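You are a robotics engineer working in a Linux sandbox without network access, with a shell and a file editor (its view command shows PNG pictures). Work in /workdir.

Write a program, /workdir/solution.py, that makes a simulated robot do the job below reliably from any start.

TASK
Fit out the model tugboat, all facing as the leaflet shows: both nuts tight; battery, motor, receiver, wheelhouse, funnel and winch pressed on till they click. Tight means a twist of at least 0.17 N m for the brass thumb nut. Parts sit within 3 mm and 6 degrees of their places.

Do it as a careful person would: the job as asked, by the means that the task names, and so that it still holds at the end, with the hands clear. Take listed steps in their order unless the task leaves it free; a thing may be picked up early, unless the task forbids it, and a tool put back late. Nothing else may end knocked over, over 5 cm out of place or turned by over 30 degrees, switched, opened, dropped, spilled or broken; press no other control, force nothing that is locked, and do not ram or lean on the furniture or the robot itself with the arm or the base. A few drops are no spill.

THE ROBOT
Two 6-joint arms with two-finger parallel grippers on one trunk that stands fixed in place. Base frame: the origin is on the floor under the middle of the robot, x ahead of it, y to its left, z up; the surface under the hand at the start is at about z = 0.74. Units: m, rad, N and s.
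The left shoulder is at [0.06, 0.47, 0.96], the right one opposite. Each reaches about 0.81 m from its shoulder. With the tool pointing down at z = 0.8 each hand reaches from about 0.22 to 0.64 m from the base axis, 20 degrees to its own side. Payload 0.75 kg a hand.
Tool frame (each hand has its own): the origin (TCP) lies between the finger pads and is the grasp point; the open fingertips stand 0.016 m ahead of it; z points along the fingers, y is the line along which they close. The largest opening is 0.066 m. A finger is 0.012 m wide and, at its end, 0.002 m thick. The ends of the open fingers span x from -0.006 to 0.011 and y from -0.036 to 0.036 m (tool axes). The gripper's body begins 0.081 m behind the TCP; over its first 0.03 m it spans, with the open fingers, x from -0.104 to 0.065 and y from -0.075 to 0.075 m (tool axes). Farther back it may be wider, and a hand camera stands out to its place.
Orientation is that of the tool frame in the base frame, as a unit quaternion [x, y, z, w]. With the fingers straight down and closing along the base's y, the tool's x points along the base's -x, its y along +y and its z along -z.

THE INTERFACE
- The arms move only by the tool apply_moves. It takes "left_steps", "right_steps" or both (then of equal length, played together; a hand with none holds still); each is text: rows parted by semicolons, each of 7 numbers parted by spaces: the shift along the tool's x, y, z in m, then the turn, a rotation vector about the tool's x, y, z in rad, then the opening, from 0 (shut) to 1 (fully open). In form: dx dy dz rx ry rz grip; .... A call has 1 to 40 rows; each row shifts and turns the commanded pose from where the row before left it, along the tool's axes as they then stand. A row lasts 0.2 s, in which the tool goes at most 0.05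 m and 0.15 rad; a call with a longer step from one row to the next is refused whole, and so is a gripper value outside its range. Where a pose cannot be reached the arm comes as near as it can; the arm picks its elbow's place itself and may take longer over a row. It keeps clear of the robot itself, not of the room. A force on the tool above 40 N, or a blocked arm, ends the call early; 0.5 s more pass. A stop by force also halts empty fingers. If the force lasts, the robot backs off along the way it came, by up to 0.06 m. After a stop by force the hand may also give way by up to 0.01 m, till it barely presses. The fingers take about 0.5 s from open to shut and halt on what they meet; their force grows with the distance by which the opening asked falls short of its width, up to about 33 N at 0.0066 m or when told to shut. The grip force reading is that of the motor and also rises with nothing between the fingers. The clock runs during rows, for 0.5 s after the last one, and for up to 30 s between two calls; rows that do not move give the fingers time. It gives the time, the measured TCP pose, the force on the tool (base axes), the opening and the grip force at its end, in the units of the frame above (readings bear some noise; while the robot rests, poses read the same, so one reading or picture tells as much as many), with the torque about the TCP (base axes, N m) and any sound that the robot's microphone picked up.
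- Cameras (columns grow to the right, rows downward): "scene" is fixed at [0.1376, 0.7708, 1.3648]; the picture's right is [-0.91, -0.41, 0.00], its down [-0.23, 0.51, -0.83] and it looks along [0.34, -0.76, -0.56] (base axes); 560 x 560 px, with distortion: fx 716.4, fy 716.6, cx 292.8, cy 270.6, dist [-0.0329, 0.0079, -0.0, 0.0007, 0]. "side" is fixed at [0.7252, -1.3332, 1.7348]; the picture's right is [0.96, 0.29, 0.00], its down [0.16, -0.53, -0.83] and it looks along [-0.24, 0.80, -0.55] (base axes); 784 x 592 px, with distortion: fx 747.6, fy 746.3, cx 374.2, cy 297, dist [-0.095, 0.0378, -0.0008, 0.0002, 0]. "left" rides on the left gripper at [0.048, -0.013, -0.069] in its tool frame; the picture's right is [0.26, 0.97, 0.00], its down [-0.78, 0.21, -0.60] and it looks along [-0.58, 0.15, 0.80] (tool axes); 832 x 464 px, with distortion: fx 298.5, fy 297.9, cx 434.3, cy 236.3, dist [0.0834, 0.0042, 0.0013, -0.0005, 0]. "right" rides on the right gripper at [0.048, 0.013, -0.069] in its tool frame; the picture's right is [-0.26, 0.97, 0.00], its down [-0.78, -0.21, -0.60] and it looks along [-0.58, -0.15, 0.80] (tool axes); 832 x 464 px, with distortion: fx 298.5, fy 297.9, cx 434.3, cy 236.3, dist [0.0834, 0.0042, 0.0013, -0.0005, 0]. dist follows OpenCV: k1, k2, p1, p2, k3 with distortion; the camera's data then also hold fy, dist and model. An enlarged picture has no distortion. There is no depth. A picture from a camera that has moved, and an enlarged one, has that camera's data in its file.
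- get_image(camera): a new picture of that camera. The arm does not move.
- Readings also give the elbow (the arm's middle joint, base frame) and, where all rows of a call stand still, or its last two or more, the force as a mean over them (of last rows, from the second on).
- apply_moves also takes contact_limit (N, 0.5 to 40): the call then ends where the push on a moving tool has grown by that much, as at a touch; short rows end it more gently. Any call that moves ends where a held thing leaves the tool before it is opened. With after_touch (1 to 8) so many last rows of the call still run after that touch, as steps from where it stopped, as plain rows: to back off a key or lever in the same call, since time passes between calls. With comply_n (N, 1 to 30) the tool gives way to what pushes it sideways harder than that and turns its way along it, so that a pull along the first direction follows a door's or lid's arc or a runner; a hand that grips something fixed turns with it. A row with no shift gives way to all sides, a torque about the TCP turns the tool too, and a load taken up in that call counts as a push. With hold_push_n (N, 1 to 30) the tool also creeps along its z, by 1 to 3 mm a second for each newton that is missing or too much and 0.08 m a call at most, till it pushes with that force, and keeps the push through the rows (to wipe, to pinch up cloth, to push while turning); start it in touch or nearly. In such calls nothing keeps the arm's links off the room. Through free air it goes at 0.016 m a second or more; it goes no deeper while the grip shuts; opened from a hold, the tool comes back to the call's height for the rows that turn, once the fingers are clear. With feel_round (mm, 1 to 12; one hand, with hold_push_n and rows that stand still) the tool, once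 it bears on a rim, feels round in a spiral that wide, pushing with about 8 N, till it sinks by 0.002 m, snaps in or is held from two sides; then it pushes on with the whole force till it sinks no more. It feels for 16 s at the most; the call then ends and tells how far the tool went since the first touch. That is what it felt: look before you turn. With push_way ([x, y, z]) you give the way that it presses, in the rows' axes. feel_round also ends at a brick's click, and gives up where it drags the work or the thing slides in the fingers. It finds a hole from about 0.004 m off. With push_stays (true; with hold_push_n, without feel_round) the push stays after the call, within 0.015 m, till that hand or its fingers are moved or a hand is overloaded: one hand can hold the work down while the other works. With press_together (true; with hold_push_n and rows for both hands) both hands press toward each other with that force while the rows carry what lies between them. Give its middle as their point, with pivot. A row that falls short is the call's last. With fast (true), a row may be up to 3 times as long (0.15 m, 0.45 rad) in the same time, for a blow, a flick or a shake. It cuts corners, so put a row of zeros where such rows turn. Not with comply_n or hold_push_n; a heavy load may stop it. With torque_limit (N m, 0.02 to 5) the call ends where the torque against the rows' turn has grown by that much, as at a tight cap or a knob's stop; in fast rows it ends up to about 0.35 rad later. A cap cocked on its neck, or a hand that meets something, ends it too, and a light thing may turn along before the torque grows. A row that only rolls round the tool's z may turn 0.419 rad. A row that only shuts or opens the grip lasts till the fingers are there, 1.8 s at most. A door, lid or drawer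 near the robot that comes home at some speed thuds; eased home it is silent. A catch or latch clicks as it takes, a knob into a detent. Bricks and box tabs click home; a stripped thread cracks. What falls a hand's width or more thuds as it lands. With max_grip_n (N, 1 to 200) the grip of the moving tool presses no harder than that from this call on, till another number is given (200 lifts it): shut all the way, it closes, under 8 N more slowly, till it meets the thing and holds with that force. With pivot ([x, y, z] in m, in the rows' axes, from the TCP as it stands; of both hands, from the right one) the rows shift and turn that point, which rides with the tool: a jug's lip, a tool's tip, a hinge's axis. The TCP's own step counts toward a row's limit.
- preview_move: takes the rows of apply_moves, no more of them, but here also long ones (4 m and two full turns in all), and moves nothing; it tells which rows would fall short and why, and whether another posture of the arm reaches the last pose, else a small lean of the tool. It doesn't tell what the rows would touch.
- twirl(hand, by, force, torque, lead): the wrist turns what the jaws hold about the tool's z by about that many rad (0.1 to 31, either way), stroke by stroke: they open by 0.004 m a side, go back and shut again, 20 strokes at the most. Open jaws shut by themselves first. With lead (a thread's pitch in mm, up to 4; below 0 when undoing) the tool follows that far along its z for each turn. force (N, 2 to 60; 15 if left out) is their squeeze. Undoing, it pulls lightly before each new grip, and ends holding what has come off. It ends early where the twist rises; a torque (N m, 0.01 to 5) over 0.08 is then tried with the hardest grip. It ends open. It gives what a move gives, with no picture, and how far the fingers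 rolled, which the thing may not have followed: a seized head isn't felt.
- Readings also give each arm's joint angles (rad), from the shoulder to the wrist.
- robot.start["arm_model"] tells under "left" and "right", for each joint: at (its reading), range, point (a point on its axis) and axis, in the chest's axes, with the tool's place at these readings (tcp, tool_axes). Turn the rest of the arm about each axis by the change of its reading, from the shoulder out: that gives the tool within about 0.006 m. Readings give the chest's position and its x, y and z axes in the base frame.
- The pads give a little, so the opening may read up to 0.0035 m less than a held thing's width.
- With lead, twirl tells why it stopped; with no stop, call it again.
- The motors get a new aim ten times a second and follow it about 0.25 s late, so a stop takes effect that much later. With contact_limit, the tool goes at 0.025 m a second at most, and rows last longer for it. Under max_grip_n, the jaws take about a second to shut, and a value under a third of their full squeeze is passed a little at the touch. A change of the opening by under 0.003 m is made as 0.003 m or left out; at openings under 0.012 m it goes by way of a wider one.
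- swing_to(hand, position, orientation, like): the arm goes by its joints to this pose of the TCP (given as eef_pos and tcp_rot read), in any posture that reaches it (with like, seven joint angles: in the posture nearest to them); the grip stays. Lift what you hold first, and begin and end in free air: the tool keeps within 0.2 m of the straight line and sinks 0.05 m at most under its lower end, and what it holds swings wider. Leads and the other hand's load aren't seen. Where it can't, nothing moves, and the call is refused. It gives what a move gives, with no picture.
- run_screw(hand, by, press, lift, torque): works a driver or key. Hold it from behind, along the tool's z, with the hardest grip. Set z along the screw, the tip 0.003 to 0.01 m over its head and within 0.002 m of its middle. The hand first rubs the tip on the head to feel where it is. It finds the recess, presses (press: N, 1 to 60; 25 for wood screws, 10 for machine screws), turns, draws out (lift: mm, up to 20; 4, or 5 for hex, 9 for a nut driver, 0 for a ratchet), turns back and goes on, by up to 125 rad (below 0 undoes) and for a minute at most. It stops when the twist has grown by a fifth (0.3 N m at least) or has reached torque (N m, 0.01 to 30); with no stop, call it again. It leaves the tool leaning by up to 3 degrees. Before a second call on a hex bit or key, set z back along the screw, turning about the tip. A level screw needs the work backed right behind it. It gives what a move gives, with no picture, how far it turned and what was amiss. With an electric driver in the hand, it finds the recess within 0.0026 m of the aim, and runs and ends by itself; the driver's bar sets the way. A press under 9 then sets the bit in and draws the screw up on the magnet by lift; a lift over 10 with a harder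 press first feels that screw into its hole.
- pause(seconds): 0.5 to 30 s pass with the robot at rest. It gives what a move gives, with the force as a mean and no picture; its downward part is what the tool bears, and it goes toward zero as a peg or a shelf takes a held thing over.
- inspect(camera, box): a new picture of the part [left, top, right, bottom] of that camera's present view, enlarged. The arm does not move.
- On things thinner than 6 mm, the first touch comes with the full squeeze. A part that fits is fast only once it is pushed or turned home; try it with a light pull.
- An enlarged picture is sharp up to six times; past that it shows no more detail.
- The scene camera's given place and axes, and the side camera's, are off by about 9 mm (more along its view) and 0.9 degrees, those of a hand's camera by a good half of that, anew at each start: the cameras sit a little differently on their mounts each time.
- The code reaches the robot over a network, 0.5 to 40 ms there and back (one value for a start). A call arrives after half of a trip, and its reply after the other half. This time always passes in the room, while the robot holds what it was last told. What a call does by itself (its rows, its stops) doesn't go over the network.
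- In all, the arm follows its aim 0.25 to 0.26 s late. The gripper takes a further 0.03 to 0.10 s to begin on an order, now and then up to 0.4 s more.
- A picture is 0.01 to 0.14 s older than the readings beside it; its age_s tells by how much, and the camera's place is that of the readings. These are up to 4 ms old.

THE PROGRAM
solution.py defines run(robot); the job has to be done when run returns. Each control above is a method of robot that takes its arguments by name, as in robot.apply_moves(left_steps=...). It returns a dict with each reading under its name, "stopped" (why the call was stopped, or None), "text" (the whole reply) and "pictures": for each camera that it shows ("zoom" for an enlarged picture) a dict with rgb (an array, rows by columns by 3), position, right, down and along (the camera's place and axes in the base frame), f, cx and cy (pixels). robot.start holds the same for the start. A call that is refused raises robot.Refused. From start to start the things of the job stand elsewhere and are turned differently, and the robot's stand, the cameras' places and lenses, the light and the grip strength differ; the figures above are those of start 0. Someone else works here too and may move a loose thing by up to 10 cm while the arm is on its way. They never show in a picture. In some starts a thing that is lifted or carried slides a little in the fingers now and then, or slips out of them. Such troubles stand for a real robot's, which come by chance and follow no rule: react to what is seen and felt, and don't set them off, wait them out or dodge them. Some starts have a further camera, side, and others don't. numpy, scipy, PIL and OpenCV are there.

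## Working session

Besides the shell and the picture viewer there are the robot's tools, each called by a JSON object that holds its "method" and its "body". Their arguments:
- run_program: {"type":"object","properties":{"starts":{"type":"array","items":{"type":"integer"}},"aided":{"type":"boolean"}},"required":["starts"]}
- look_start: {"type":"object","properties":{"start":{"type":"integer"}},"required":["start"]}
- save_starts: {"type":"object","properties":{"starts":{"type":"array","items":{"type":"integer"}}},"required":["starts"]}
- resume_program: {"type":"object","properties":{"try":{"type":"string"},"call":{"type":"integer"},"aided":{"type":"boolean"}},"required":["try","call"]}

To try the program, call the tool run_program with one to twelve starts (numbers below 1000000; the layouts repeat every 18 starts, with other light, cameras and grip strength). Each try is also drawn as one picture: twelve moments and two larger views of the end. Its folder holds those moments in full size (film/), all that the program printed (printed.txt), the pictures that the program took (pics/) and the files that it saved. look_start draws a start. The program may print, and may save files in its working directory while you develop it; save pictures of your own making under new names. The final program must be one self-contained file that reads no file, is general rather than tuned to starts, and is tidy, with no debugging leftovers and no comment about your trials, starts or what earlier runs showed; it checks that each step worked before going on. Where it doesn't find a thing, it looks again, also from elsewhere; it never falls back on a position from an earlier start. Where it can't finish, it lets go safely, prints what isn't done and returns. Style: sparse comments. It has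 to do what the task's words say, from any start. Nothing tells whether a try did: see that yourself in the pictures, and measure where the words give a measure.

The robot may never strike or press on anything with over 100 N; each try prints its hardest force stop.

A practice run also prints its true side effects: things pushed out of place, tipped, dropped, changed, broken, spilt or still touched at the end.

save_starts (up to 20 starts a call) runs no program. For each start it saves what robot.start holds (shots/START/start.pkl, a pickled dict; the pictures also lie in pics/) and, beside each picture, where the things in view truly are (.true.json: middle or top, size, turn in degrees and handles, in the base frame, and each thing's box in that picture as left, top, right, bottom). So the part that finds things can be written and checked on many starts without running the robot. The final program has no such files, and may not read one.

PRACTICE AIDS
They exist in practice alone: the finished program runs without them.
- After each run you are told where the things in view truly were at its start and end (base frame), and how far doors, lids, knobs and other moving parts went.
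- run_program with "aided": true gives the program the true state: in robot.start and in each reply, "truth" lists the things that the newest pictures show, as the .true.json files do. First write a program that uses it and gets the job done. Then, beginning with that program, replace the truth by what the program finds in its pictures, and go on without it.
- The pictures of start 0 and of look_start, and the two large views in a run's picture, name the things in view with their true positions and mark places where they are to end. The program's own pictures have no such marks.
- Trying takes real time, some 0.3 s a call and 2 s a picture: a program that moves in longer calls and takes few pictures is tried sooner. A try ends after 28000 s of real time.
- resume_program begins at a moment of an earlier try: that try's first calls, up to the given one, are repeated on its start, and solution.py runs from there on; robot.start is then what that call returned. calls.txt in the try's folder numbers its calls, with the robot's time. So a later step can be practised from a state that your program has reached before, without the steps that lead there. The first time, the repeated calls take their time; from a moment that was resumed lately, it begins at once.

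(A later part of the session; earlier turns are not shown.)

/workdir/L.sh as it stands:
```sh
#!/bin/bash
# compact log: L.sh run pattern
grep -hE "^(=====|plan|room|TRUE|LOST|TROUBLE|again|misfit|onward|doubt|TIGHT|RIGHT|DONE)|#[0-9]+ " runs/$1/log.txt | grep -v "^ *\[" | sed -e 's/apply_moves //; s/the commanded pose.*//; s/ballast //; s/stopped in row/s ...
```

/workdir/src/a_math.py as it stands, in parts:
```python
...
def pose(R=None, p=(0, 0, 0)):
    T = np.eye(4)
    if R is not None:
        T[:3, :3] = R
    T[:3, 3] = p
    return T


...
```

{"method": "run_program", "body": {"starts": [2,14,17,12], "aided": true}}

```text
start 2: the program ran to its end; ended at 843 s after 412 calls; force stops 6, the hardest at 52 N; side effects: none; picture: runs/038_start2/film.png
truly, at the start (base frame, m): open tugboat hull middle [0.519, 0.167, 0.788], turned -88.0 degrees; green tugboat deck middle [0.357, 0.159, 0.754], turned -88.0 degrees; blue rudder servo middle [0.523, -0.207, 0.754], turned -27.0 degrees; ballast bar middle [0.591, -0.237, 0.748], turned -35.0 degrees; ballast bar middle [0.63, 0.138, 0.748], turned 61.0 degrees; yellow battery pack middle [0.614, 0.386, 0.754], turned -76.0 degrees; drive motor middle [0.49, 0.41, 0.755], turned -5.0 degrees; red radio receiver middle [0.659, 0.218, 0.748], turned 153.0 degrees; brass thumb nut middle [0.663, -0.062, 0.748], turned -127.0 degrees; brass thumb nut middle [0.405, -0.087, 0.748], turned -17.0 degrees; white wheelhouse middle [0.349, 0.406, 0.762], turned 152.0 degrees; orange funnel middle [0.641, 0.078, 0.761], turned -70.0 degrees; towing winch middle [0.383, -0.238, 0.753], turned -174.0 degrees; capstan drum middle [0.493, -0.29, 0.778], turned -90.0 degrees
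truly, at the end (base frame, m): open tugboat hull middle [0.335, 0.368, 0.823], turned -83.0 degrees; green tugboat deck middle [0.267, 0.16, 0.755], turned -84.0 degrees; blue rudder servo middle [0.523, -0.207, 0.754], turned -27.0 degrees; ballast bar middle [0.315, 0.258, 0.798], turned -65.0 degrees; ballast bar middle [0.366, 0.238, 0.814], turned -110.0 degrees; yellow battery pack middle [0.614, 0.386, 0.754], turned -76.0 degrees; drive motor middle [0.49, 0.41, 0.755], turned -5.0 degrees; red radio receiver middle [0.659, 0.218, 0.748], turned 153.0 degrees; brass thumb nut middle [0.663, -0.062, 0.748], turned -127.0 degrees; brass thumb nut middle [0.405, -0.087, 0.748], turned -17.0 degrees; white wheelhouse middle [0.347, 0.415, 0.762], turned 154.0 degrees; orange funnel middle [0.641, 0.078, 0.761], turned -70.0 degrees; towing winch middle [0.383, -0.238, 0.753], turned -174.0 degrees; brass crown nut middle [0.363, -0.48, 0.748], turned 90.0 degrees; capstan bar middle [0.398, -0.675, 0.757], turned -88.0 degrees; capstan bar middle [0.44, -0.675, 0.757], turned -93.0 degrees
GAVE UP the ballast bar could not be fitted: the fingers missed the ballast bar
undone ['ballast bar', 'battery', 'motor', 'servo', 'receiver', 'deck', 'thumb nut', 'wheelhouse', 'funnel', 'winch']

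start 14: the program ran to its end; ended at 1317 s after 600 calls; force stops 0; side effects: none; picture: runs/038_start14/film.png
truly, at the start (base frame, m): open tugboat hull middle [0.518, 0.011, 0.788], turned -90.0 degrees; green tugboat deck middle [0.375, 0.003, 0.754], turned -91.0 degrees; blue rudder servo middle [0.531, -0.267, 0.754], turned 163.0 degrees; ballast bar middle [0.478, -0.22, 0.748], turned -170.0 degrees; ballast bar middle [0.699, -0.249, 0.748], turned -129.0 degrees; yellow battery pack middle [0.43, 0.254, 0.754], turned -150.0 degrees; drive motor middle [0.624, 0.199, 0.755], turned 150.0 degrees; red radio receiver middle [0.578, 0.269, 0.748], turned 24.0 degrees; brass thumb nut middle [0.335, -0.303, 0.748], turned -64.0 degrees; brass thumb nut middle [0.359, -0.219, 0.748], turned -67.0 degrees; white wheelhouse middle [0.312, 0.265, 0.762], turned 146.0 degrees; orange funnel middle [0.611, -0.171, 0.761], turned 27.0 degrees; towing winch middle [0.604, -0.313, 0.753], turned 124.0 degrees; capstan drum middle [0.493, -0.44, 0.778], turned -90.0 degrees
truly, at the end (base frame, m): open tugboat hull middle [0.363, 0.015, 0.788], turned -87.0 degrees; green tugboat deck middle [0.332, 0.008, 0.843], turned -100.0 degrees; blue rudder servo middle [0.389, -0.083, 0.792], turned -87.0 degrees; ballast bar middle [0.328, 0.037, 0.786], turned -87.0 degrees; ballast bar middle [0.396, 0.041, 0.787], turned -87.0 degrees; yellow battery pack middle [0.361, 0.048, 0.793], turned -87.0 degrees; drive motor middle [0.366, -0.033, 0.793], turned -87.0 degrees; red radio receiver middle [0.358, 0.102, 0.786], turned 93.0 degrees; brass thumb nut middle [0.335, -0.303, 0.748], turned -64.0 degrees; brass thumb nut middle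 [0.359, -0.219, 0.748], turned -67.0 degrees; white wheelhouse middle [0.312, 0.265, 0.762], turned 146.0 degrees; orange funnel middle [0.602, -0.179, 0.761], turned 21.0 degrees; towing winch middle [0.604, -0.313, 0.753], turned 124.0 degrees; brass crown nut middle [0.363, -0.63, 0.748], turned 90.0 degrees; capstan drum middle [0.493, -0.44, 0.778], turned -90.0 degrees; planked capstan base middle [0.503, -0.6, 0.798], turned -90.0 degrees
GAVE UP the thumb nut could not be fitted: the hull is not to be found
undone ['thumb nut', 'wheelhouse', 'funnel', 'winch']

start 17: the program ran to its end; ended at 1930 s after 859 calls; force stops 3, the hardest at 97 N; side effects: none; picture: runs/038_start17/film.png
truly, at the start (base frame, m): open tugboat hull middle [0.461, 0.141, 0.788], turned -86.0 degrees; green tugboat deck middle [0.3, 0.094, 0.754], turned -85.0 degrees; blue rudder servo middle [0.363, -0.226, 0.754], turned 63.0 degrees; ballast bar middle [0.586, -0.179, 0.748], turned -128.0 degrees; ballast bar middle [0.607, 0.091, 0.748], turned 148.0 degrees; yellow battery pack middle [0.587, 0.368, 0.754], turned -84.0 degrees; drive motor middle [0.613, 0.17, 0.755], turned -121.0 degrees; red radio receiver middle [0.309, 0.293, 0.748], turned -81.0 degrees; brass thumb nut middle [0.478, -0.065, 0.748], turned 47.0 degrees; brass thumb nut middle [0.464, -0.119, 0.748], turned -35.0 degrees; white wheelhouse middle [0.4, 0.357, 0.762], turned -160.0 degrees; orange funnel middle [0.318, -0.104, 0.761], turned -176.0 degrees; towing winch middle [0.552, -0.115, 0.753], turned -138.0 degrees; capstan drum middle [0.443, -0.34, 0.778], turned -90.0 degrees
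truly, at the end (base frame, m): open tugboat hull middle [0.369, 0.146, 0.788], turned -81.0 degrees; green tugboat deck middle [0.369, 0.147, 0.836], turned -81.0 degrees; ballast bar middle [0.332, 0.165, 0.786], turned 98.0 degrees; ballast bar middle [0.399, 0.175, 0.786], turned -82.0 degrees; yellow battery pack middle [0.364, 0.179, 0.793], turned -82.0 degrees; drive motor middle [0.376, 0.099, 0.793], turned -82.0 degrees; red radio receiver middle [0.356, 0.232, 0.786], turned 99.0 degrees; brass thumb nut middle [0.351, 0.266, 0.834], turned -163.0 degrees; brass thumb nut middle [0.388, 0.018, 0.834], turned -47.0 degrees; white wheelhouse middle [0.362, 0.193, 0.866], turned -81.0 degrees; orange funnel middle [0.37, 0.139, 0.865], turned 156.0 degrees; towing winch middle [0.377, 0.094, 0.857], turned 99.0 degrees; brass crown nut middle [0.313, -0.53, 0.748], turned 90.0 degrees; planked capstan base middle [0.453, -0.5, 0.798], turned -90.0 degrees; capstan drum middle [0.443, -0.34, 0.778], turned -90.0 degrees; capstan bar middle [0.348, -0.725, 0.757], turned -88.0 degrees
undone []

start 12: the program ran to its end; ended at 2251 s after 1005 calls; force stops 0; side effects: none; picture: runs/038_start12/film.png
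truly, at the start (base frame, m): open tugboat hull middle [0.468, 0.062, 0.788], turned -92.0 degrees; green tugboat deck middle [0.287, 0.06, 0.754], turned -89.0 degrees; blue rudder servo middle [0.566, -0.092, 0.754], turned 7.0 degrees; ballast bar middle [0.463, -0.201, 0.748], turned 94.0 degrees; ballast bar middle [0.398, -0.157, 0.748], turned -149.0 degrees; yellow battery pack middle [0.319, 0.269, 0.754], turned 89.0 degrees; drive motor middle [0.571, 0.282, 0.755], turned -112.0 degrees; red radio receiver middle [0.449, 0.29, 0.748], turned -84.0 degrees; brass thumb nut middle [0.721, -0.176, 0.748], turned 77.0 degrees; brass thumb nut middle [0.254, -0.213, 0.748], turned -165.0 degrees; white wheelhouse middle [0.576, 0.179, 0.762], turned 9.0 degrees; orange funnel middle [0.575, -0.035, 0.761], turned 177.0 degrees; towing winch middle [0.409, -0.238, 0.753], turned 175.0 degrees; tugboat leaflet middle [0.748, 0.111, 0.873], turned -92.0 degrees; capstan drum middle [0.443, -0.39, 0.778], turned -90.0 degrees
truly, at the end (base frame, m): open tugboat hull middle [0.377, 0.058, 0.788], turned -91.0 degrees; green tugboat deck middle [0.376, 0.058, 0.836], turned -91.0 degrees; blue rudder servo middle [0.395, -0.041, 0.792], turned -91.0 degrees; ballast bar middle [0.411, 0.081, 0.786], turned 89.0 degrees; ballast bar middle [0.343, 0.082, 0.786], turned -91.0 degrees; yellow battery pack middle [0.377, 0.09, 0.793], turned -91.0 degrees; drive motor middle [0.376, 0.01, 0.793], turned -91.0 degrees; red radio receiver middle [0.377, 0.144, 0.786], turned -91.0 degrees; brass thumb nut middle [0.378, 0.178, 0.834], turned 42.0 degrees; brass thumb nut middle [0.375, -0.072, 0.834], turned 63.0 degrees; white wheelhouse middle [0.377, 0.104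, 0.866], turned -91.0 degrees; orange funnel middle [0.376, 0.05, 0.865], turned 104.0 degrees; towing winch middle [0.371, -0.042, 0.836], turned -88.0 degrees; brass crown nut middle [0.313, -0.58, 0.748], turned 90.0 degrees; capstan drum middle [0.443, -0.39, 0.778], turned -90.0 degrees; planked capstan base middle [0.453, -0.55, 0.798], turned -90.0 degrees
GAVE UP the winch could not be fitted: no grasp on the winch leads on
undone ['winch']
```

```bash
cd /workdir; sed -i 's/LOST|TROUBLE/LOST|STUCK|GAVE|  REFUSED|TROUBLE/' L.sh; ./L.sh 038_start2 110 | cut -c1-5000
```

```text
===== bar call 52 t 185 | plan deck left w 44 tilt 0 skew 0 cost 0.0 54.5 | room [-0.092 0. 0. ] -0.048 0.015 | plan hull left w 5 tilt 0 skew 0 cost 0.0 0.0 | plan bar left w 44 tilt -20 skew 0 cost 2.4 3.8 | onward 6.6 5.2 0.06 | plan bar left w 44 tilt 5 skew 0 cost 0.0 0.8 | onward 0.8 inf 0.02 | #128 feel | the left : [-0.002, 0.0016, -0.004] stop 2 (left hand): sank; | TRUE bar [ -0.1 -0.26 0. 179. ] tilt 0 | 
===== bar call 133 t 372 | plan bar right w 44 tilt 10 skew 0 cost 0.7 5.7 | onward inf 5.7 0.11 | plan bar left w 44 tilt 5 skew 0 cost 1.0 0.7 | onward 0.6 inf 0.02 | room [-0.052 0. 0. ] 0.015 0.047 | plan hull left w 5 tilt 0 skew 0 cost 0.0 0.0 | plan bar left w 44 tilt 5 skew 0 cost 0.6 0.7 | STUCK no grasp on the bar leads on | plan bar left w 44 tilt -40 skew 0 cost 6.1 1.4 | #207 {} | stop 4 (left hand): the force on the tool passed its limit at 41 N (the readings are from after th | TROUBLE the hand met something on its way down | plan bar left w 44 tilt -40 skew 0 cost 6.0 1.4 | #213 {} | stop 2 (left hand): the force on the tool passed its limit at 52 N (the readings are from after th | TROUBLE the hand met something on its way down | plan bar left w 44 tilt -40 skew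 0 cost 6.1 1.4 | #219 {} | stop 2 (left hand): the force on the tool passed its limit at 51 N (the readings are from after th | TROUBLE the hand met something on its way down | plan bar left w 44 tilt -40 skew 0 cost 6.2 1.4 | #225 {} | stop 2 (left hand): the force on the tool passed its limit at 50 N (the readings are from after th | TROUBLE the hand met something on its way down | plan bar left w 44 tilt -40 skew 0 cost 6.2 1.4 | #233 {} | stop 1 (left hand): the force on the tool passed its limit at 40 N (the readings are from after th | TROUBLE the fingers missed the bar | plan bar left w 44 tilt -40 skew 0 cost 5.7 1.4 | plan bar left w 44 tilt 40 skew 0 cost 6.6 1.5 | #240 {} | stop 33 (left hand): the force on the tool passed its limit at 40 N (the readings are from after t | TROUBLE the hand is held up on its way | plan bar left w 44 tilt 40 skew 0 cost 6.6 1.5 | #243 {} | heard: thud | TROUBLE the fingers missed the bar | plan bar left w 44 tilt -40 skew 0 cost 5.9 1.4 | TROUBLE the fingers missed the bar | plan bar left w 44 tilt -40 skew 0 cost 5.9 1.4 | TROUBLE the fingers missed the bar | plan bar left w 44 tilt -40 skew 0 cost 5.8 1.4 | TROUBLE the fingers missed the bar | plan bar left w 44 tilt -40 skew 0 cost 5.9 1.4 | TROUBLE the fingers missed the bar | plan bar left w 44 tilt -40 skew 0 cost 5.8 1.4 | TROUBLE the fingers missed the bar | plan bar left w 44 tilt -40 skew 0 cost 5.7 1.4 | TROUBLE the fingers missed the bar | plan bar left w 44 tilt -40 skew 0 cost 5.5 1.4 | TROUBLE the fingers missed the bar | plan bar left w 44 tilt -40 skew 0 cost 5.6 1.4 | TROUBLE the fingers missed the bar | plan bar left w 44 tilt -40 skew 0 cost 5.8 1.4 | TROUBLE the fingers missed the bar | plan bar left w 44 tilt -40 skew 0 cost 5.8 1.4 | TROUBLE the fingers missed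 the bar | plan bar left w 44 tilt -40 skew 0 cost 5.6 1.4 | TROUBLE the fingers missed the bar | plan bar left w 44 tilt -40 skew 0 cost 5.4 1.4 | TROUBLE the fingers missed the bar | plan bar left w 44 tilt -40 skew 0 cost 5.5 1.4 | TROUBLE the fingers missed the bar | plan bar left w 44 tilt -40 skew 0 cost 5.4 1.4 | TROUBLE the fingers missed the bar | plan bar left w 44 tilt -40 skew 0 cost 5.4 1.4 | TROUBLE the fingers missed the bar | plan bar left w 44 tilt -40 skew 0 cost 5.5 1.4 | TROUBLE the fingers missed the bar | plan bar left w 44 tilt -40 skew 0 cost 5.4 1.4 | TROUBLE the fingers missed the bar | GAVE UP the bar could not be fitted: the fingers missed the ballast bar | 
```

View /workdir/runs/038_start2/film.png

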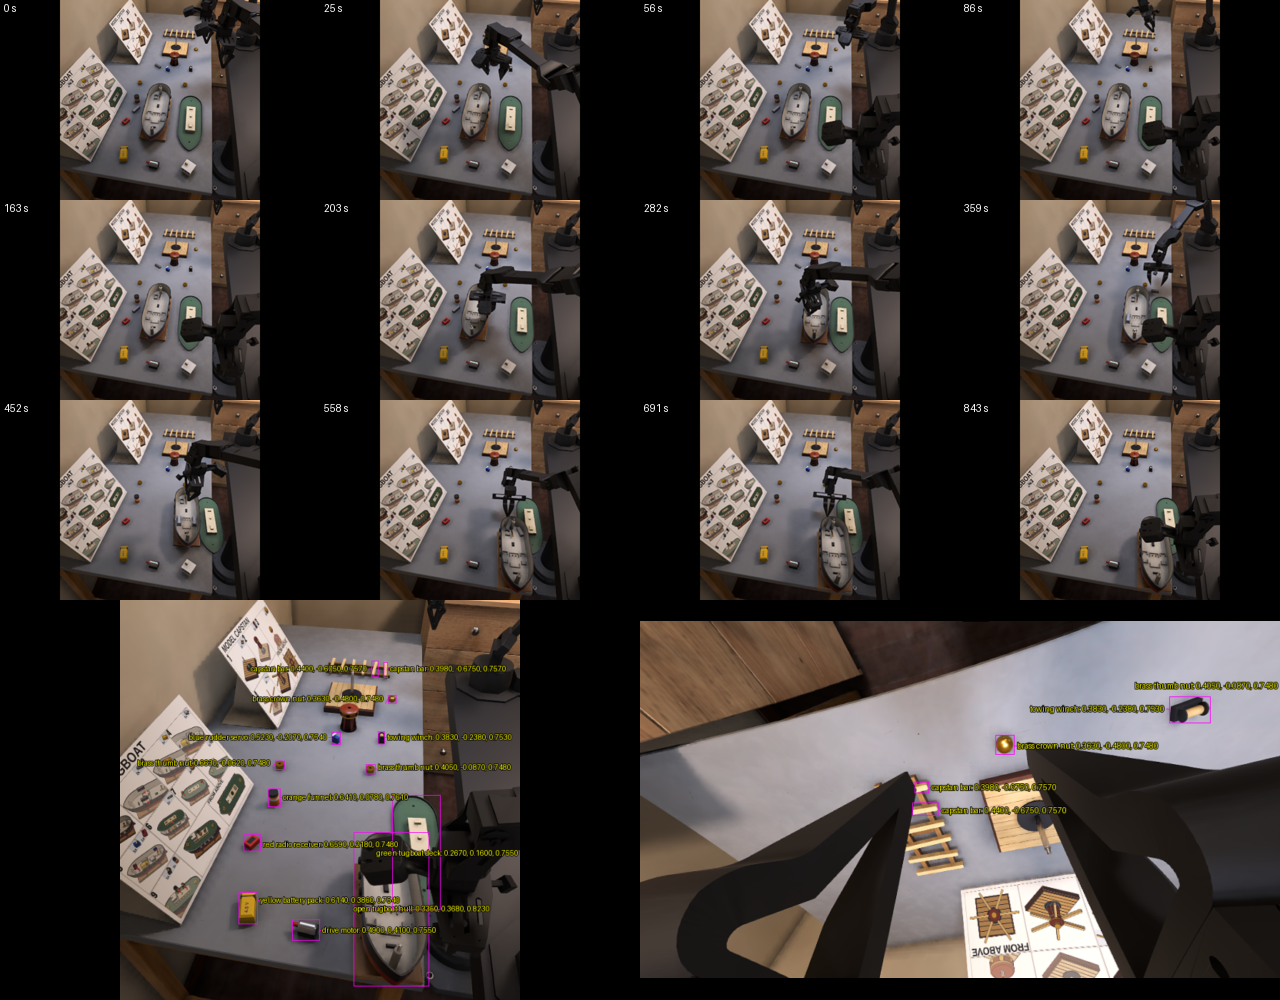

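```bash
cd /workdir; ./L.sh 038_start14 100 | cut -c1-2200; echo; grep -h "^seek" runs/038_start2/log.txt | cut -c1-50 | tr '\n' '|' | sed 's/seek ballast bar//g' | cut -c1-1200
```

```text
===== bar call 53 t 182 | plan deck left w 44 tilt 10 skew 0 cost 0.2 54.1 | room [-0.092 0. 0. ] -0.076 -0.016 | plan hull left w 5 tilt 15 skew 0 cost 0.7 0.2 | plan bar right w 44 tilt 35 skew 20 cost 6.3 12.0 | onward 14.6 14.6 0.38 | #103 {} | stop 13 (right hand): the held thing left the tool; | LOST the bar is not where it was | STUCK no grasp on the bar leads on | plan bar right w 44 tilt 125 skew 0 cost 6.0 12.5 | plan bar right w 44 tilt 30 skew 0 cost 6.3 10.0 | TROUBLE the fingers missed the bar | plan bar right w 44 tilt 30 skew 0 cost 6.3 10.0 | plan bar right w 44 tilt 125 skew 0 cost 6.5 12.5 | plan bar right w 44 tilt 30 skew -10 cost 7.3 10.0 | onward 11.3 14.4 0.11 | #144 feel | the right : [0.001, -0.0011, -0.0025] | #155 feel | right hand out of reach, approached as far as the arm can: row 2 (row 2: joint 2 at it | #171 feel | right hand out of reach, approached as far as the arm can: row 2 (row 2: joint 2 at it | TRUE bar [-1.23 -0.11 0. 0. ] tilt 67 | 
===== bar call 186 t 593 | plan bar right w 44 tilt 0 skew 0 cost 0.0 13.0 | LOST the bar is not where it was | plan bar right w 44 tilt 0 skew 0 cost 0.3 13.0 | onward inf 13.0 0.05 | plan bar left w 44 tilt 40 skew 0 cost 2.5 6.6 | onward 17.1 6.6 0.03 | plan bar left w 44 tilt 5 skew 0 cost 0.1 1.1 | onward 1.1 inf 0.01 | TRUE bar [ 0.39 -0.21 0. 0. ] tilt 0 | TRUE bar [-1.23 -0.11 0. 0. ] tilt 67 | 
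===== battery call 258 t 788 | plan battery left w 56 tilt 5 skew 0 cost 0.0 0.6 | onward 0.6 inf 0.03 | #281 p22 | heard: snap | TRUE battery [-1.41 0.19 18. 1. ] tilt 1 | 
===== motor call 284 t 840 | plan motor left w 26 tilt -20 skew 0 cost 0.9 7.0 | onward inf 7.0 0.03 | plan motor left w 26 tilt 10 skew 0 cost 0.1 2.6 | onward 2.6 inf 0.01 | #346 p22 | heard: snap | TRUE motor [ 0.64 -0.51 1. 0. ] tilt 0 | 
===== servo call 349 t 968 | plan servo right w 23 tilt 0 skew 0 cost 0.1 2.8 | onward 3.4 inf 0.04 | TRUE servo [ 0.62 -1.21 0. 0. ] tilt 0 | 
===== receiver call 376 t 1021 | plan receiver left w 32 tilt 5 skew 0 cost 0.2 1.0 | onward 1.1 inf 0.06 | #399 p22 | heard: snap | TRUE receiver [ 0.51 0.51 22. 179. ] tilt 1 | 
===== deck call 402 t 1074 | plan deck left w 44 tilt 5 skew 0 cost 0.1 1.2 | onward 1.2 inf 0.03 | TRUE deck [ 1.05 0.95 -0. 0. ] tilt 0 | 
===== thumb nut call 431 t 1130 | room [-0.056 0. 0. ] -0.01 0.023 | plan deck left w 44 tilt 15 skew 0 cost 0.4 0.2 | LOST the hull is not where it was | again 0.36202175393069497 515 | again 0.36202175393069497 515 | again 0.35173340171228334 569 | STUCK the hull is not to be found | again 0.3731999360819289 593 | again 0.4254600906582351 564 | again 0.36835991001148427 555 | STUCK the hull is not to be found | again 0.3758582198673934 584 | again 0.421577530136833 569 | again 0.37333941507397006 563 | STUCK the hull is not to be found | GAVE UP the thumb nut could not be fitted: the hull is not to be found | 

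 0.85/0 0.84/0 0.32/0 0.00/0| 0.95/0 0.95/0 0.18/0 0.00/1| 0.66/0 0.66/0 0.00/0| 0.89/0 0.89/0 0.32/0 0.00/1| 0.45/89 0.45/4 0.44/89 0.34/96 0.| 0.66/89 0.53/10 0.52/83 0.51/98 0| 0.55/90 0.50/90 0.48/90 0.47/108 | 0.67/91 0.58/6 0.57/90 0.55/91 0.| 0.69/91 0.56/76 0.56/105 0.45/100| 0.62/84 0.58/95 0.56/84 0.44/10 0| 0.69/90 0.68/86 0.66/89 0.66/6 0.| 0.58/82 0.44/90 0.43/82 0.43/97 0| 0.52/82 0.46/2 0.46/94 0.46/86 0.| 0.51/81 0.46/1 0.46/88 0.46/92 0.| 0.52/82 0.46/93 0.45/87 0.45/2 0.| 0.51/82 0.47/89 0.47/2 0.47/91 0.| 0.51/81 0.46/92 0.46/88 0.44/2 0.| 0.49/79 0.46/2 0.46/92 0.45/89 0.| 0.52/81 0.46/1 0.41/93 0.40/88 0.| 0.50/82 0.46/1 0.45/89 0.44/91 0.| 0.49/82 0.46/3 0.45/91 0.45/93 0.| 0.49/80 0.47/2 0.46/86 0.45/96 0.| 0.50/78 0.47/5 0.45/92 0.44/89 0.| 0.51/79 0.45/5 0.45/3 0.40/92 0.4| 0.52/77 0.48/4 0.44/88 0.44/91 0.| 0.52/78 0.44/95 0.42/77 0.41/102 | 0.51/79 0.46/2 0.44/91 0.43/91 0.| 0.52/78 0.48/91 0.48/1 0.46/88 0.| 0.52/78 0.46/3 0.40/1 0.40/90 0.3|
```

```bash
cd /workdir; ./L.sh 038_start17 100 | cut -c1-2200 | sed 's/skew 0 //g; s/left /L/g; s/right /R/g'
```

```text
===== bar call 44 t 154 | plan deck Lw 44 tilt 0 cost 0.0 48.1 | room [-0.08 0. 0. ] -0.033 0.016 | plan hull Lw 5 tilt 0 cost 0.0 0.0 | plan bar Lw 14 tilt -30 cost 1.5 5.5 | onward 11.8 5.5 0.03 | plan bar Lw 44 tilt 5 cost 0.0 0.7 | onward 3.7 inf 0.06 | TRUE bar [ 0.98 -0.45 0. 0. ] tilt 0 | 
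===== bar call 123 t 335 | plan bar Rw 14 tilt -15 cost 0.6 9.0 | onward inf 9.0 0.06 | plan bar Lw 44 tilt -15 cost 2.2 2.3 | onward 5.9 inf 0.15 | #170 feel | the L: [-0.0023, 0.0002, 0.0001] | #182 feel | the L: [-0.0046, 0.0032, -0.0004] | #194 feel | the L: [-0.0097, 0.002, 0.0009] | #207 feel | the L: [-0.0012, 0.0005, 0.0001] | plan bar Lw 44 tilt -15 cost 2.6 2.3 | onward 5.8 4.9 0.1 | plan bar Lw 44 tilt 5 cost 0.0 0.7 | onward 0.6 inf 0.04 | TRUE bar [ -0.36 0. 0. 180. ] tilt 0 | TRUE bar [0.19 0.6 0. 0. ] tilt 0 | 
===== battery call 262 t 720 | plan battery Lw 30 tilt 40 skew 10 cost 3.3 5.6 | onward 17.1 5.6 0.05 | plan battery Lw 56 tilt 0 cost 0.0 0.2 | onward 0.2 inf 0.01 | #304 p22 | heard: snap | TRUE battery [-0.64 0.63 19. 0. ] tilt 0 | 
===== motor call 307 t 821 | plan motor Lw 26 tilt 35 skew -20 cost 5.8 5.2 | onward 12.9 5.2 0.03 | plan motor Lw 26 tilt 0 cost 0.0 0.2 | onward 0.2 inf 0.05 | #371 p22 | heard: snap | TRUE motor [1.11 0.25 1. 0. ] tilt 0 | 
===== servo call 374 t 963 | plan servo Rw 12 tilt 5 cost 0.0 7.5 | onward inf 7.5 0.03 | plan servo Lw 12 tilt 5 cost 1.3 2.0 | onward 3.8 inf 0.11 | TRUE servo [-0.69 0.45 0. 0. ] tilt 0 | 
===== receiver call 421 t 1071 | plan receiver Lw 22 tilt -30 skew -10 cost 4.3 5.6 | #424 {} | stop 24 (Lhand): the force on the tool passed its limit at 56 N (the readings are fr | TROUBLE the hand is held up on its way | plan receiver Lw 22 tilt -30 skew -10 cost 4.3 5.6 | #427 {} | stop 11 (Lhand): the force on the tool passed its limit at 52 N (the readings are fr | TROUBLE the hand is held up on its way | plan receiver Lw 22 tilt -30 skew -10 cost 4.3 5.6 | #430 {} | stop 11 (Lhand): the force on the tool passed its limit at 97 N (the readings are fr | TROUBLE the hand is held up on its way | plan receiver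 Lw 22 tilt -30 skew -10 cost 4.3 5.6 | onward 12.1 5.6 0.1 | plan receiver Lw 32 tilt 0 cost 0.0 0.8 | onward 0.9 inf 0.06 | #473 p14 | heard: snap | TRUE receiver [ -2.07 1.35 23. 180. ] tilt 0 | 
===== deck call 476 t 1290 | plan deck Lw 44 tilt 0 cost 0.1 0.0 | onward 0.0 inf 0.02 | TRUE deck [-0. -0. -0. 0.] tilt 0 | 
===== thumb nut call 501 t 1330 | plan thumb nut Rw 25 tilt 10 cost 0.4 4.3 | onward inf 4.3 0.03 | plan thumb nut Lw 25 tilt 0 cost 0.1 0.1 | onward 0.1 inf 0.11 | #608 {'torque_limit': 0.13} | stop 36 (Lhand): the torque grew by the amount asked; | #613 {'torque_limit': 0.25} | stop 3 (Lhand): the torque grew by the amount asked; | TIGHT stop 3 (Lhand): the torque grew by the amount asked; | TRUE thumb nut [ 0.09 -0.15 1. -70. ] tilt 0 | 
===== thumb nut call 615 t 1678 | plan thumb nut Rw 25 tilt 5 cost 0.1 2.1 | onward 2.2 inf 0.02 | #728 {'torque_limit': 0.13} | stop 35 (Rhand): the torque grew by the amount asked; | #735 {'torque_limit': 0.25} | stop 3 (Rhand): the torque grew by the amount asked; | TIGHT stop 3 (Rhand): the torque grew by the amount asked; | TRUE thumb nut [ -0.74 -1.12 1. -81. ] tilt 0 | TRUE thumb nut [-0. 1. 1. 46.] tilt 0 | 
===== wheelhouse call 737 t 2019 | plan wheelhouse Lw 40 tilt 0 cost 0.1 0.0 | onward 0.0 inf 0.01 | #759 p14 | heard: snap | TRUE wheelhouse [-2.76 0.88 25. 0. ] tilt 1 | 
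===== funnel call 762 t 2066 | plan funnel Lw 26 tilt 15 cost 1.5 2.0 | LOST the funnel is not where it was | plan funnel Rw 26 tilt -5 cost 0.0 4.2 | onward inf 4.2 0.02 | plan funnel Lw 26 tilt 0 cost 0.0 0.0 | onward 0.0 inf 0.02 | #809 p14 | heard: snap | TRUE funnel [ -0.61 -1.96 19. -123. ] tilt 1 | 
===== winch call 812 t 2203 | plan winch Rw 28 tilt -15 cost 0.6 4.7 | onward inf 4.7 0.09 | plan winch Lw 28 tilt 0 cost 0.1 0.4 | onward 0.4 inf 0.04 | #850 feel | the L: [-0.0024, 0.0035, -0.0055] stop 2 (Lhand): sank; | #852 p22 | heard: snap | TRUE winch [ 2.03 0.29 11. 179. ] tilt 3 | 
```

```bash
cd /workdir; cat > L.sh <<'E'
#!/bin/bash
# compact log: L.sh run [width] 
grep -hE "^(=====|plan|room|LOST|STUCK|GAVE|  REFUSED|TROUBLE|again|doubt|END)|#[0-9]+ " runs/$1/log.txt | grep -v "^ *\[" | sed -E -e 's/apply_moves //; s/the commanded pose.*//; s/ballast //; s/stopped in row/stop/; s/tool went since the first touch//; s/it sank and bears again, or is held from two sides/sank/' -e "s/\{'hold_push_n': ([0-9]*)\}/p\1/; s/\{'hold_push_n': 5, 'feel_round': 4\}/feel/; s/\{'torque_limit': ([0-9.]*)\}.*torque grew.*/tq\1/" -e 's/^plan [a-z ]* (left|right) w ([0-9]*) tilt (-?[0-9]*) skew (-?[0-9]*) cost ([0-9.]*) .*/\1 \2 t\3 s\4 c\5/; s/ s0 / /; s/left/L/; s/right/R/; s/: the force on the tool passed its limit at/ /; s/ \(the readings.*//; s/\| heard: //; s/ is not where it was//; s/\((L|R) hand\)//; s/call //; s/the fingers missed.*/missed/; s/=====//' | cut -c1-${2:-90} | awk '/^ [a-z ]* [0-9]+ t [0-9]+/{printf "\n"} {printf "%s | ", $0}' | tr -s ' '; echo
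E
./L.sh 038_start12 | cut -c1-1500; grep -n -A32 "^plan receiver" runs/038_start17/log.txt | head -3; sed -n '/===== thumb nut/,/LOST/p' runs/038_start14/log.txt | cut -c1-160
```

```text
 bar 44 t 152 | L 44 t0 c0.0 | room [-0.088 0. 0. ] -0.038 0.015 | L 5 t5 c0.1 | R 44 t0 c0.0 | L 44 t20 c2.6 | L 44 t5 c0.0 | 
 bar 145 t 394 | R 44 t0 c0.0 | L 44 t-30 c1.5 | L 44 t5 c0.0 | 
 battery 214 t 564 | L 56 t5 c0.2 | #237 p27 snap | 
 motor 240 t 621 | L 26 t0 c0.4 | #261 feel | the L : [-0.0002, 0.0006, -0.0037] stop 2 (left hand): sank; | #280 p22 snap | 
 servo 283 t 709 | R 12 t-25 c1.0 | R 23 t0 c0.0 | 
 receiver 331 t 820 | L 32 t0 c0.0 | #356 p22 snap | 
 deck 359 t 877 | L 44 t0 c0.1 | 
 thumb nut 383 t 930 | R 25 t-45 c4.0 | L 25 t0 c0.4 | #430 feel | the L : [-0.0012, 0.0007, -0.0036] stop 2 (left hand): sank; | #490 tq0.13 | #495 tq0.25 | 
 thumb nut 497 t 1293 | R 25 t0 c0.0 | #599 tq0.13 | #613 tq0.25 | 
 wheelhouse 615 t 1597 | L 40 t5 c1.2 | #642 p22 snap | 
 funnel 645 t 1665 | R 26 t-30 c1.8 | #663 {} | R hand out of reach, approached as far as the arm can: row 1 (row 1: the arm w | TROUBLE the hand met something on its way down | R 26 t-30 c2.2 | #689 p2 | R hand out of reach, approached as far as the arm can: row 3 (row 3: the arm w | L 26 t-5 c0.1 | #714 p14 snap | 
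 winch 717 t 1869 | R 28 t5 c0.0 | L 28 t5 c0.7 | L 28 t5 c0.8 | L 28 t5 c0.8 | L 28 t5 c0.8 | L 28 t5 c0.8 | LOST the winch | STUCK no grasp on the winch leads on | L 28 t40 c6.8 | TROUBLE missed | L 28 t40 c6.9 | L 28 t5 c0.1 | L 28 t5 c0.8 | STUCK no grasp on the winch leads on | STUCK no grasp on the winch leads on | STUCK no grasp on the winch leads on | GAVE UP the winch could not be fitted: no grasp on the winch leads on | 
372:plan receiver left w 22 tilt -30 skew -10 cost 4.3 5.6
373-  #424 apply_moves {} | stopped in row 24 (left hand): the force on the tool passed its limit at 56 N (the readings are from after the stop); the commanded pose is now the measured one
374-TROUBLE the hand is held up on its way
===== thumb nut call 431 t 1130
room [-0.056  0.     0.   ] -0.01 0.023
plan deck left w 44 tilt 15 skew 0 cost 0.4 0.2
locate deck 0.87 659 [ 0.31  0.5   0.28  0.03 -0.25  0.07]
   lower [-1.4 -0.1 44. ] [-0.8 -1.  -0.1] 0.0 0.66
   lower [-0.6  0.1 25.5] [-0.3 -0.4  0.2] 0.0 1.39
   lower [ 0.4  0.  11.5] [ 0.1 -0.2 -0.1] 0.0 1.24
   lower [-0.4 -0.5  5.4] [-0.1 -0.2  0.1] 0.0 1.36
   lower [-0.2  0.8  0.5] [-0.2 -0.3 -0.1] 0.0 1.17
shut 0.0432 0.044 [-0.37 -0.11 -0.46 -0.22 -0.15  0.08]
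   drag [-25.   -0.   -0.1] [ 1.9 -2.2 -2.9]
   drag [-40.7  -5.9  -1.3] [ 9.58 -7.1  -2.58]
   drag [-16.9  -7.5  -1.6] [ 9.81 -3.26 -1.66]
   drag [-6.8 -3.6 -1.1] [10.04 -0.67 -0.75]
   drag [-5.3 -3.6 -1.2] [10.77 -0.01  0.35]
locate deck 0.18 553 [ 10.08 -23.85  -1.44   0.13  -0.25  -2.32]
LOST the hull is not where it was
```

```bash
cd /workdir && wc -l src/* dev/*.py && cat src/h_arm.py
```

```text
    91 src/a_math.py
   328 src/b_model.py
    59 src/c_gripper.py
   105 src/d_chain.py
    89 src/e_calib.py
    72 src/f_boat.py
    94 src/g_parts.py
   187 src/h_arm.py
   115 src/i_find.py
   225 src/ia_recognise.py
   225 src/j_plan.py
   197 src/k_scene.py
   275 src/l_hands.py
   163 src/m_job.py
    14 src/z_run.py
    42 dev/cap.py
    10 dev/d1.py
    10 dev/d10.py
    29 dev/d11.py
    15 dev/d12.py
    14 dev/d2.py
    13 dev/d3.py
    22 dev/d4.py
     7 dev/d5.py
    15 dev/d6.py
     8 dev/d7.py
    12 dev/d8.py
    12 dev/d9.py
    54 dev/deckfit.py
     6 dev/ed.py
    62 dev/exp.py
    17 dev/f1.py
     6 dev/f2.py
    14 dev/f3.py
     6 dev/f4.py
    38 dev/fingerfit.py
     7 dev/full.py
    92 dev/harness.py
    18 dev/hf2.py
    52 dev/hullfit.py
    40 dev/kfit.py
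    45 dev/kin.py
    62 dev/lib.py
    58 dev/partfit.py
    25 dev/plot.py
     4 dev/r1.py
    30 dev/sfm.py
     8 dev/t1.py
    48 dev/t2.py
    11 dev/t3.py
    29 dev/t4.py
    21 dev/t5.py
    25 dev/t6.py
    15 dev/t7.py
    28 dev/t8.py
     7 dev/t9.py
  3276 total


# ---------------------------------------------------------------- an arm

FULL_OPEN = 0.066
TRAVEL = TABLE + 0.22


class Trouble(Exception):
    pass


class Lost(Trouble):
    def __init__(self, thing):
        super().__init__(f'the {thing.kind.name} is not where it was')
        self.thing = thing


def upright(p, yaw=0.0, pitch=0.0):
    """A tool pose with the fingers down; at yaw 0 the camera is on the robot's side and pitch > 0 lifts it."""
    return pose(rot(UP * yaw) @ np.diag([-1.0, 1, -1]) @ rot([0, pitch, 0]), p)


def plumb(T, p):
    """The tool pose at p with the fingers straight down that is turned most like T."""
    return pose(turn_onto(T[:3, 2], -UP) @ T[:3, :3], p)


def raised(T, dz):
    return shift(0, 0, dz) @ T


def line(A, B, step=0.04, turn=0.12):
    d = gap(A, B)
    n = int(max(norm(d[:3]) / step, norm(d[3:]) / turn)) + 1
    return [nudge(A, d * (i + 1) / n) for i in range(n)]


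class Arm:
    """Poses are true ones, except for read (what the motors tell) and aim (what they were told).
    After a push or a stop the aim is adrift: known only roughly."""

    held, snapped = None, False

    def __init__(self, robot, side):
        self.robot, self.side = robot, side
        self.chain = Chain(robot.start['arm_model'][side], robot.start['chest position'])
        self.note(robot.start)
        self.calibration = Calibration(self.chain, inv(self.read) @ View(robot.start['pictures'][side]).given)
        self.aim, self.adrift, self.opening = self.read, True, self.width
        self.swing(raised(self.read, 0.01))

    def note(self, reply):
        self.reply = reply
        self.snapped |= 'snap' in reply['text']
        self.halted = bool(reply['stopped']) or 'out of reach' in reply['text']
        self.read = pose(Rotation.from_quat(reply[self.side + '_tcp_rot']).as_matrix(), reply[self.side + '_eef_pos'])
        self.q = self.chain.angles(self.read)
        self.width = reply[self.side + '_width']
        self.force = np.array(reply.get(self.side + '_mean force', reply[self.side + '_force']))

    @property
    def T(self):
        return self.calibration.tool(self.q)

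    def reading_for(self, T):
        return self.chain.tool(self.calibration.reading_for(self.chain.within(T)))

    def aim_for(self, T):
        """The aim that brings the sinking hand to T."""
        read = self.reading_for(T)
        out = read[:2, 3] - self.chain.shoulder[:2]
        return self.chain.within(shift(*(out * 0.004), 0.012 * norm(out)) @ read)

    def swing(self, aim):
        with contextlib.suppress(self.robot.Refused):
            self.note(self.robot.swing_to(hand=self.side, position=aim[:3, 3].tolist(), like=self.chain.posture(aim),
                                          orientation=Rotation.from_matrix(aim[:3, :3]).as_quat().tolist()))
            self.aim, self.adrift = aim, False
        self.check_hold()

    def play(self, aims=(), rest=2, **options):
        """Leads the aim through poses; False if the robot stopped on the way."""
        rows = []
        for aim in aims:
            for T in line(self.aim, aim, 0.048, 0.145):
                rows.append(np.round(gap(self.aim, T), 6))
                self.aim = nudge(self.aim, rows[-1])
        rows += [np.zeros(6)] * rest
        grip = min(self.opening / FULL_OPEN, 1)
        for i in range(0, len(rows), 40):
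            text = ';'.join(' '.join(f'{v:.6f}' for v in (*row, grip)) for row in rows[i:i + 40])
            self.note(self.robot.apply_moves(**{self.side + '_steps': text}, **options))
            if self.halted:
                self.aim, self.adrift = self.read, True
                break
        self.check_hold()
        return not self.halted

    def check_hold(self):
        thing = self.held
        if thing:
            thing.T = self.T @ self.grip
            if self.width < self.grasp.width - 5 * MM or 'left the tool' in str(self.reply['stopped']):
                self.held, thing.fallen = None, True
                raise Lost(thing)

    def travel(self, T, heights=lambda way: TRAVEL, pace=0.04):
        """Up, across and down to T; heights tells how high each pose of the way across has to be."""
        for _ in range(3):
            start = self.T
            turn = np.abs(self.chain.angles(start) - self.chain.angles(T)).max() + norm(start[:3, 2] - T[:3, 2])
            count = int(max(norm(start[:2, 3] - T[:2, 3]) / pace, turn / 0.13)) + 2
            way = self.chain.between(start, T, np.linspace(0, 1, count))
            way[:, 2, 3] = np.maximum(way[:, 2, 3], heights(way))
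            if self.adrift:
                self.play(self.chain.within(np.array(line(self.aim, raised(self.aim, way[0, 2, 3] - start[2, 3]), pace))))
                self.swing(self.chain.within(raised(self.read, 0.015)))
            corners = [self.T, way[0], *way, way[-1], T]
            if self.play([self.aim_for(X) for A, B in itertools.pairwise(corners) for X in line(A, B, pace * 1.2, 0.14)]):
                return
            if self.reply['stopped']:
                break
        raise Trouble('the hand is held up on its way')

    def descend(self, T):
        self.play(line(self.aim, self.aim_for(T), 0.015))

    def step(self, T, drop, point):
        """Sinks by drop while a point of the hand moves over its place at T. The sticky elbow is spared."""
        now = self.T
        error = gap(now @ point, raised(T, apply(now, point[:3, 3])[2] - apply(T, point[:3, 3])[2]) @ point)
        J = adjoint(inv(point)) @ self.chain.slopes(self.q + self.calibration.x[:6])
        weight = np.linalg.inv(spread(0.4, 0.4, 0.4, 0.6, 0.6, 0.3))
        turn = np.linalg.solve(J.T @ weight @ J + np.diag([0, 0, 0.01 ** -2, 0, 0, 0]), J.T @ weight @ error)
        aim = raised(self.chain.tool(self.chain.angles(self.aim) + 0.8 * turn), -drop)
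        return self.play(line(self.aim, self.chain.within(aim), 0.008))

    def lower(self, T, point, tolerance, clear=0.0):
        """Brings the hand down to T in shrinking steps, or till it is held up.
        It stays clear above T while it is far off to the side."""
        owed = 0
        for count in range(12):
            error = (self.T @ point - T @ point)[:3, 3]
            off = max(norm(error[:2]), abs(gap(T, self.T)[5]) * 0.03)
            log('   lower', np.round(error / MM, 1), np.round(gap(T, self.T)[3:] / DEG, 1), round(owed / MM, 1), self.force[2])
            held_up = owed > 24 * MM or owed > 2 * MM and self.force[2] > 7
            if held_up or error[2] < 1.2 * MM and (off < tolerance or count > 7):
                break
            drop = max(error[2], 0) * (0.55 if error[2] > 4 * MM else 0.9)
            if off > 2.5 * tolerance and count < 5:
                drop = np.clip(0.6 * (error[2] - clear), 0, drop)
            before = self.read[2, 3]
            if not self.step(T, drop, point):
                raise Trouble('the hand met something on its way down')
            owed = 0 if before - self.read[2, 3] > 1.5 * MM else owed + drop

    def unstick(self):
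        """The aim at which the shoulder, having last sunk, is about to rise."""
        out = norm(self.read[:2, 3] - self.chain.shoulder[:2])
        return self.chain.tool(self.chain.angles(self.aim) - [0, 0.045 * out, 0.006, 0, 0, 0])

    def rise(self, height, speed=0.012):
        start = self.unstick()
        way = np.array([start, *line(start, raised(start, height), speed)])
        return self.play(self.chain.within(way))

    def push(self, force, aims=(), rest=2, **options):
        """Bears straight down."""
        self.play(aims, rest, hold_push_n=force, push_way=np.round(-self.T[2, :3], 4).tolist(), **options)
        self.aim, self.adrift = self.read, True

    def roll(self, angle, **options):
        return self.play([self.aim @ flat((0, 0, 0), angle * share / 3) for share in (1, 2, 3)], **options)

    def open(self, opening, **options):
        self.opening = min(opening, FULL_OPEN)
        self.play(rest=3, **options)

    def picture(self, box=None):
        if box is None:
            view = View(self.robot.get_image(camera=self.side)['pictures'][self.side])
        else:
            view = View(self.robot.inspect(camera=self.side, box=[int(v) for v in box])['pictures']['zoom'])
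        view.arm, view.width, view.q = self, self.width, self.q
        return view
```

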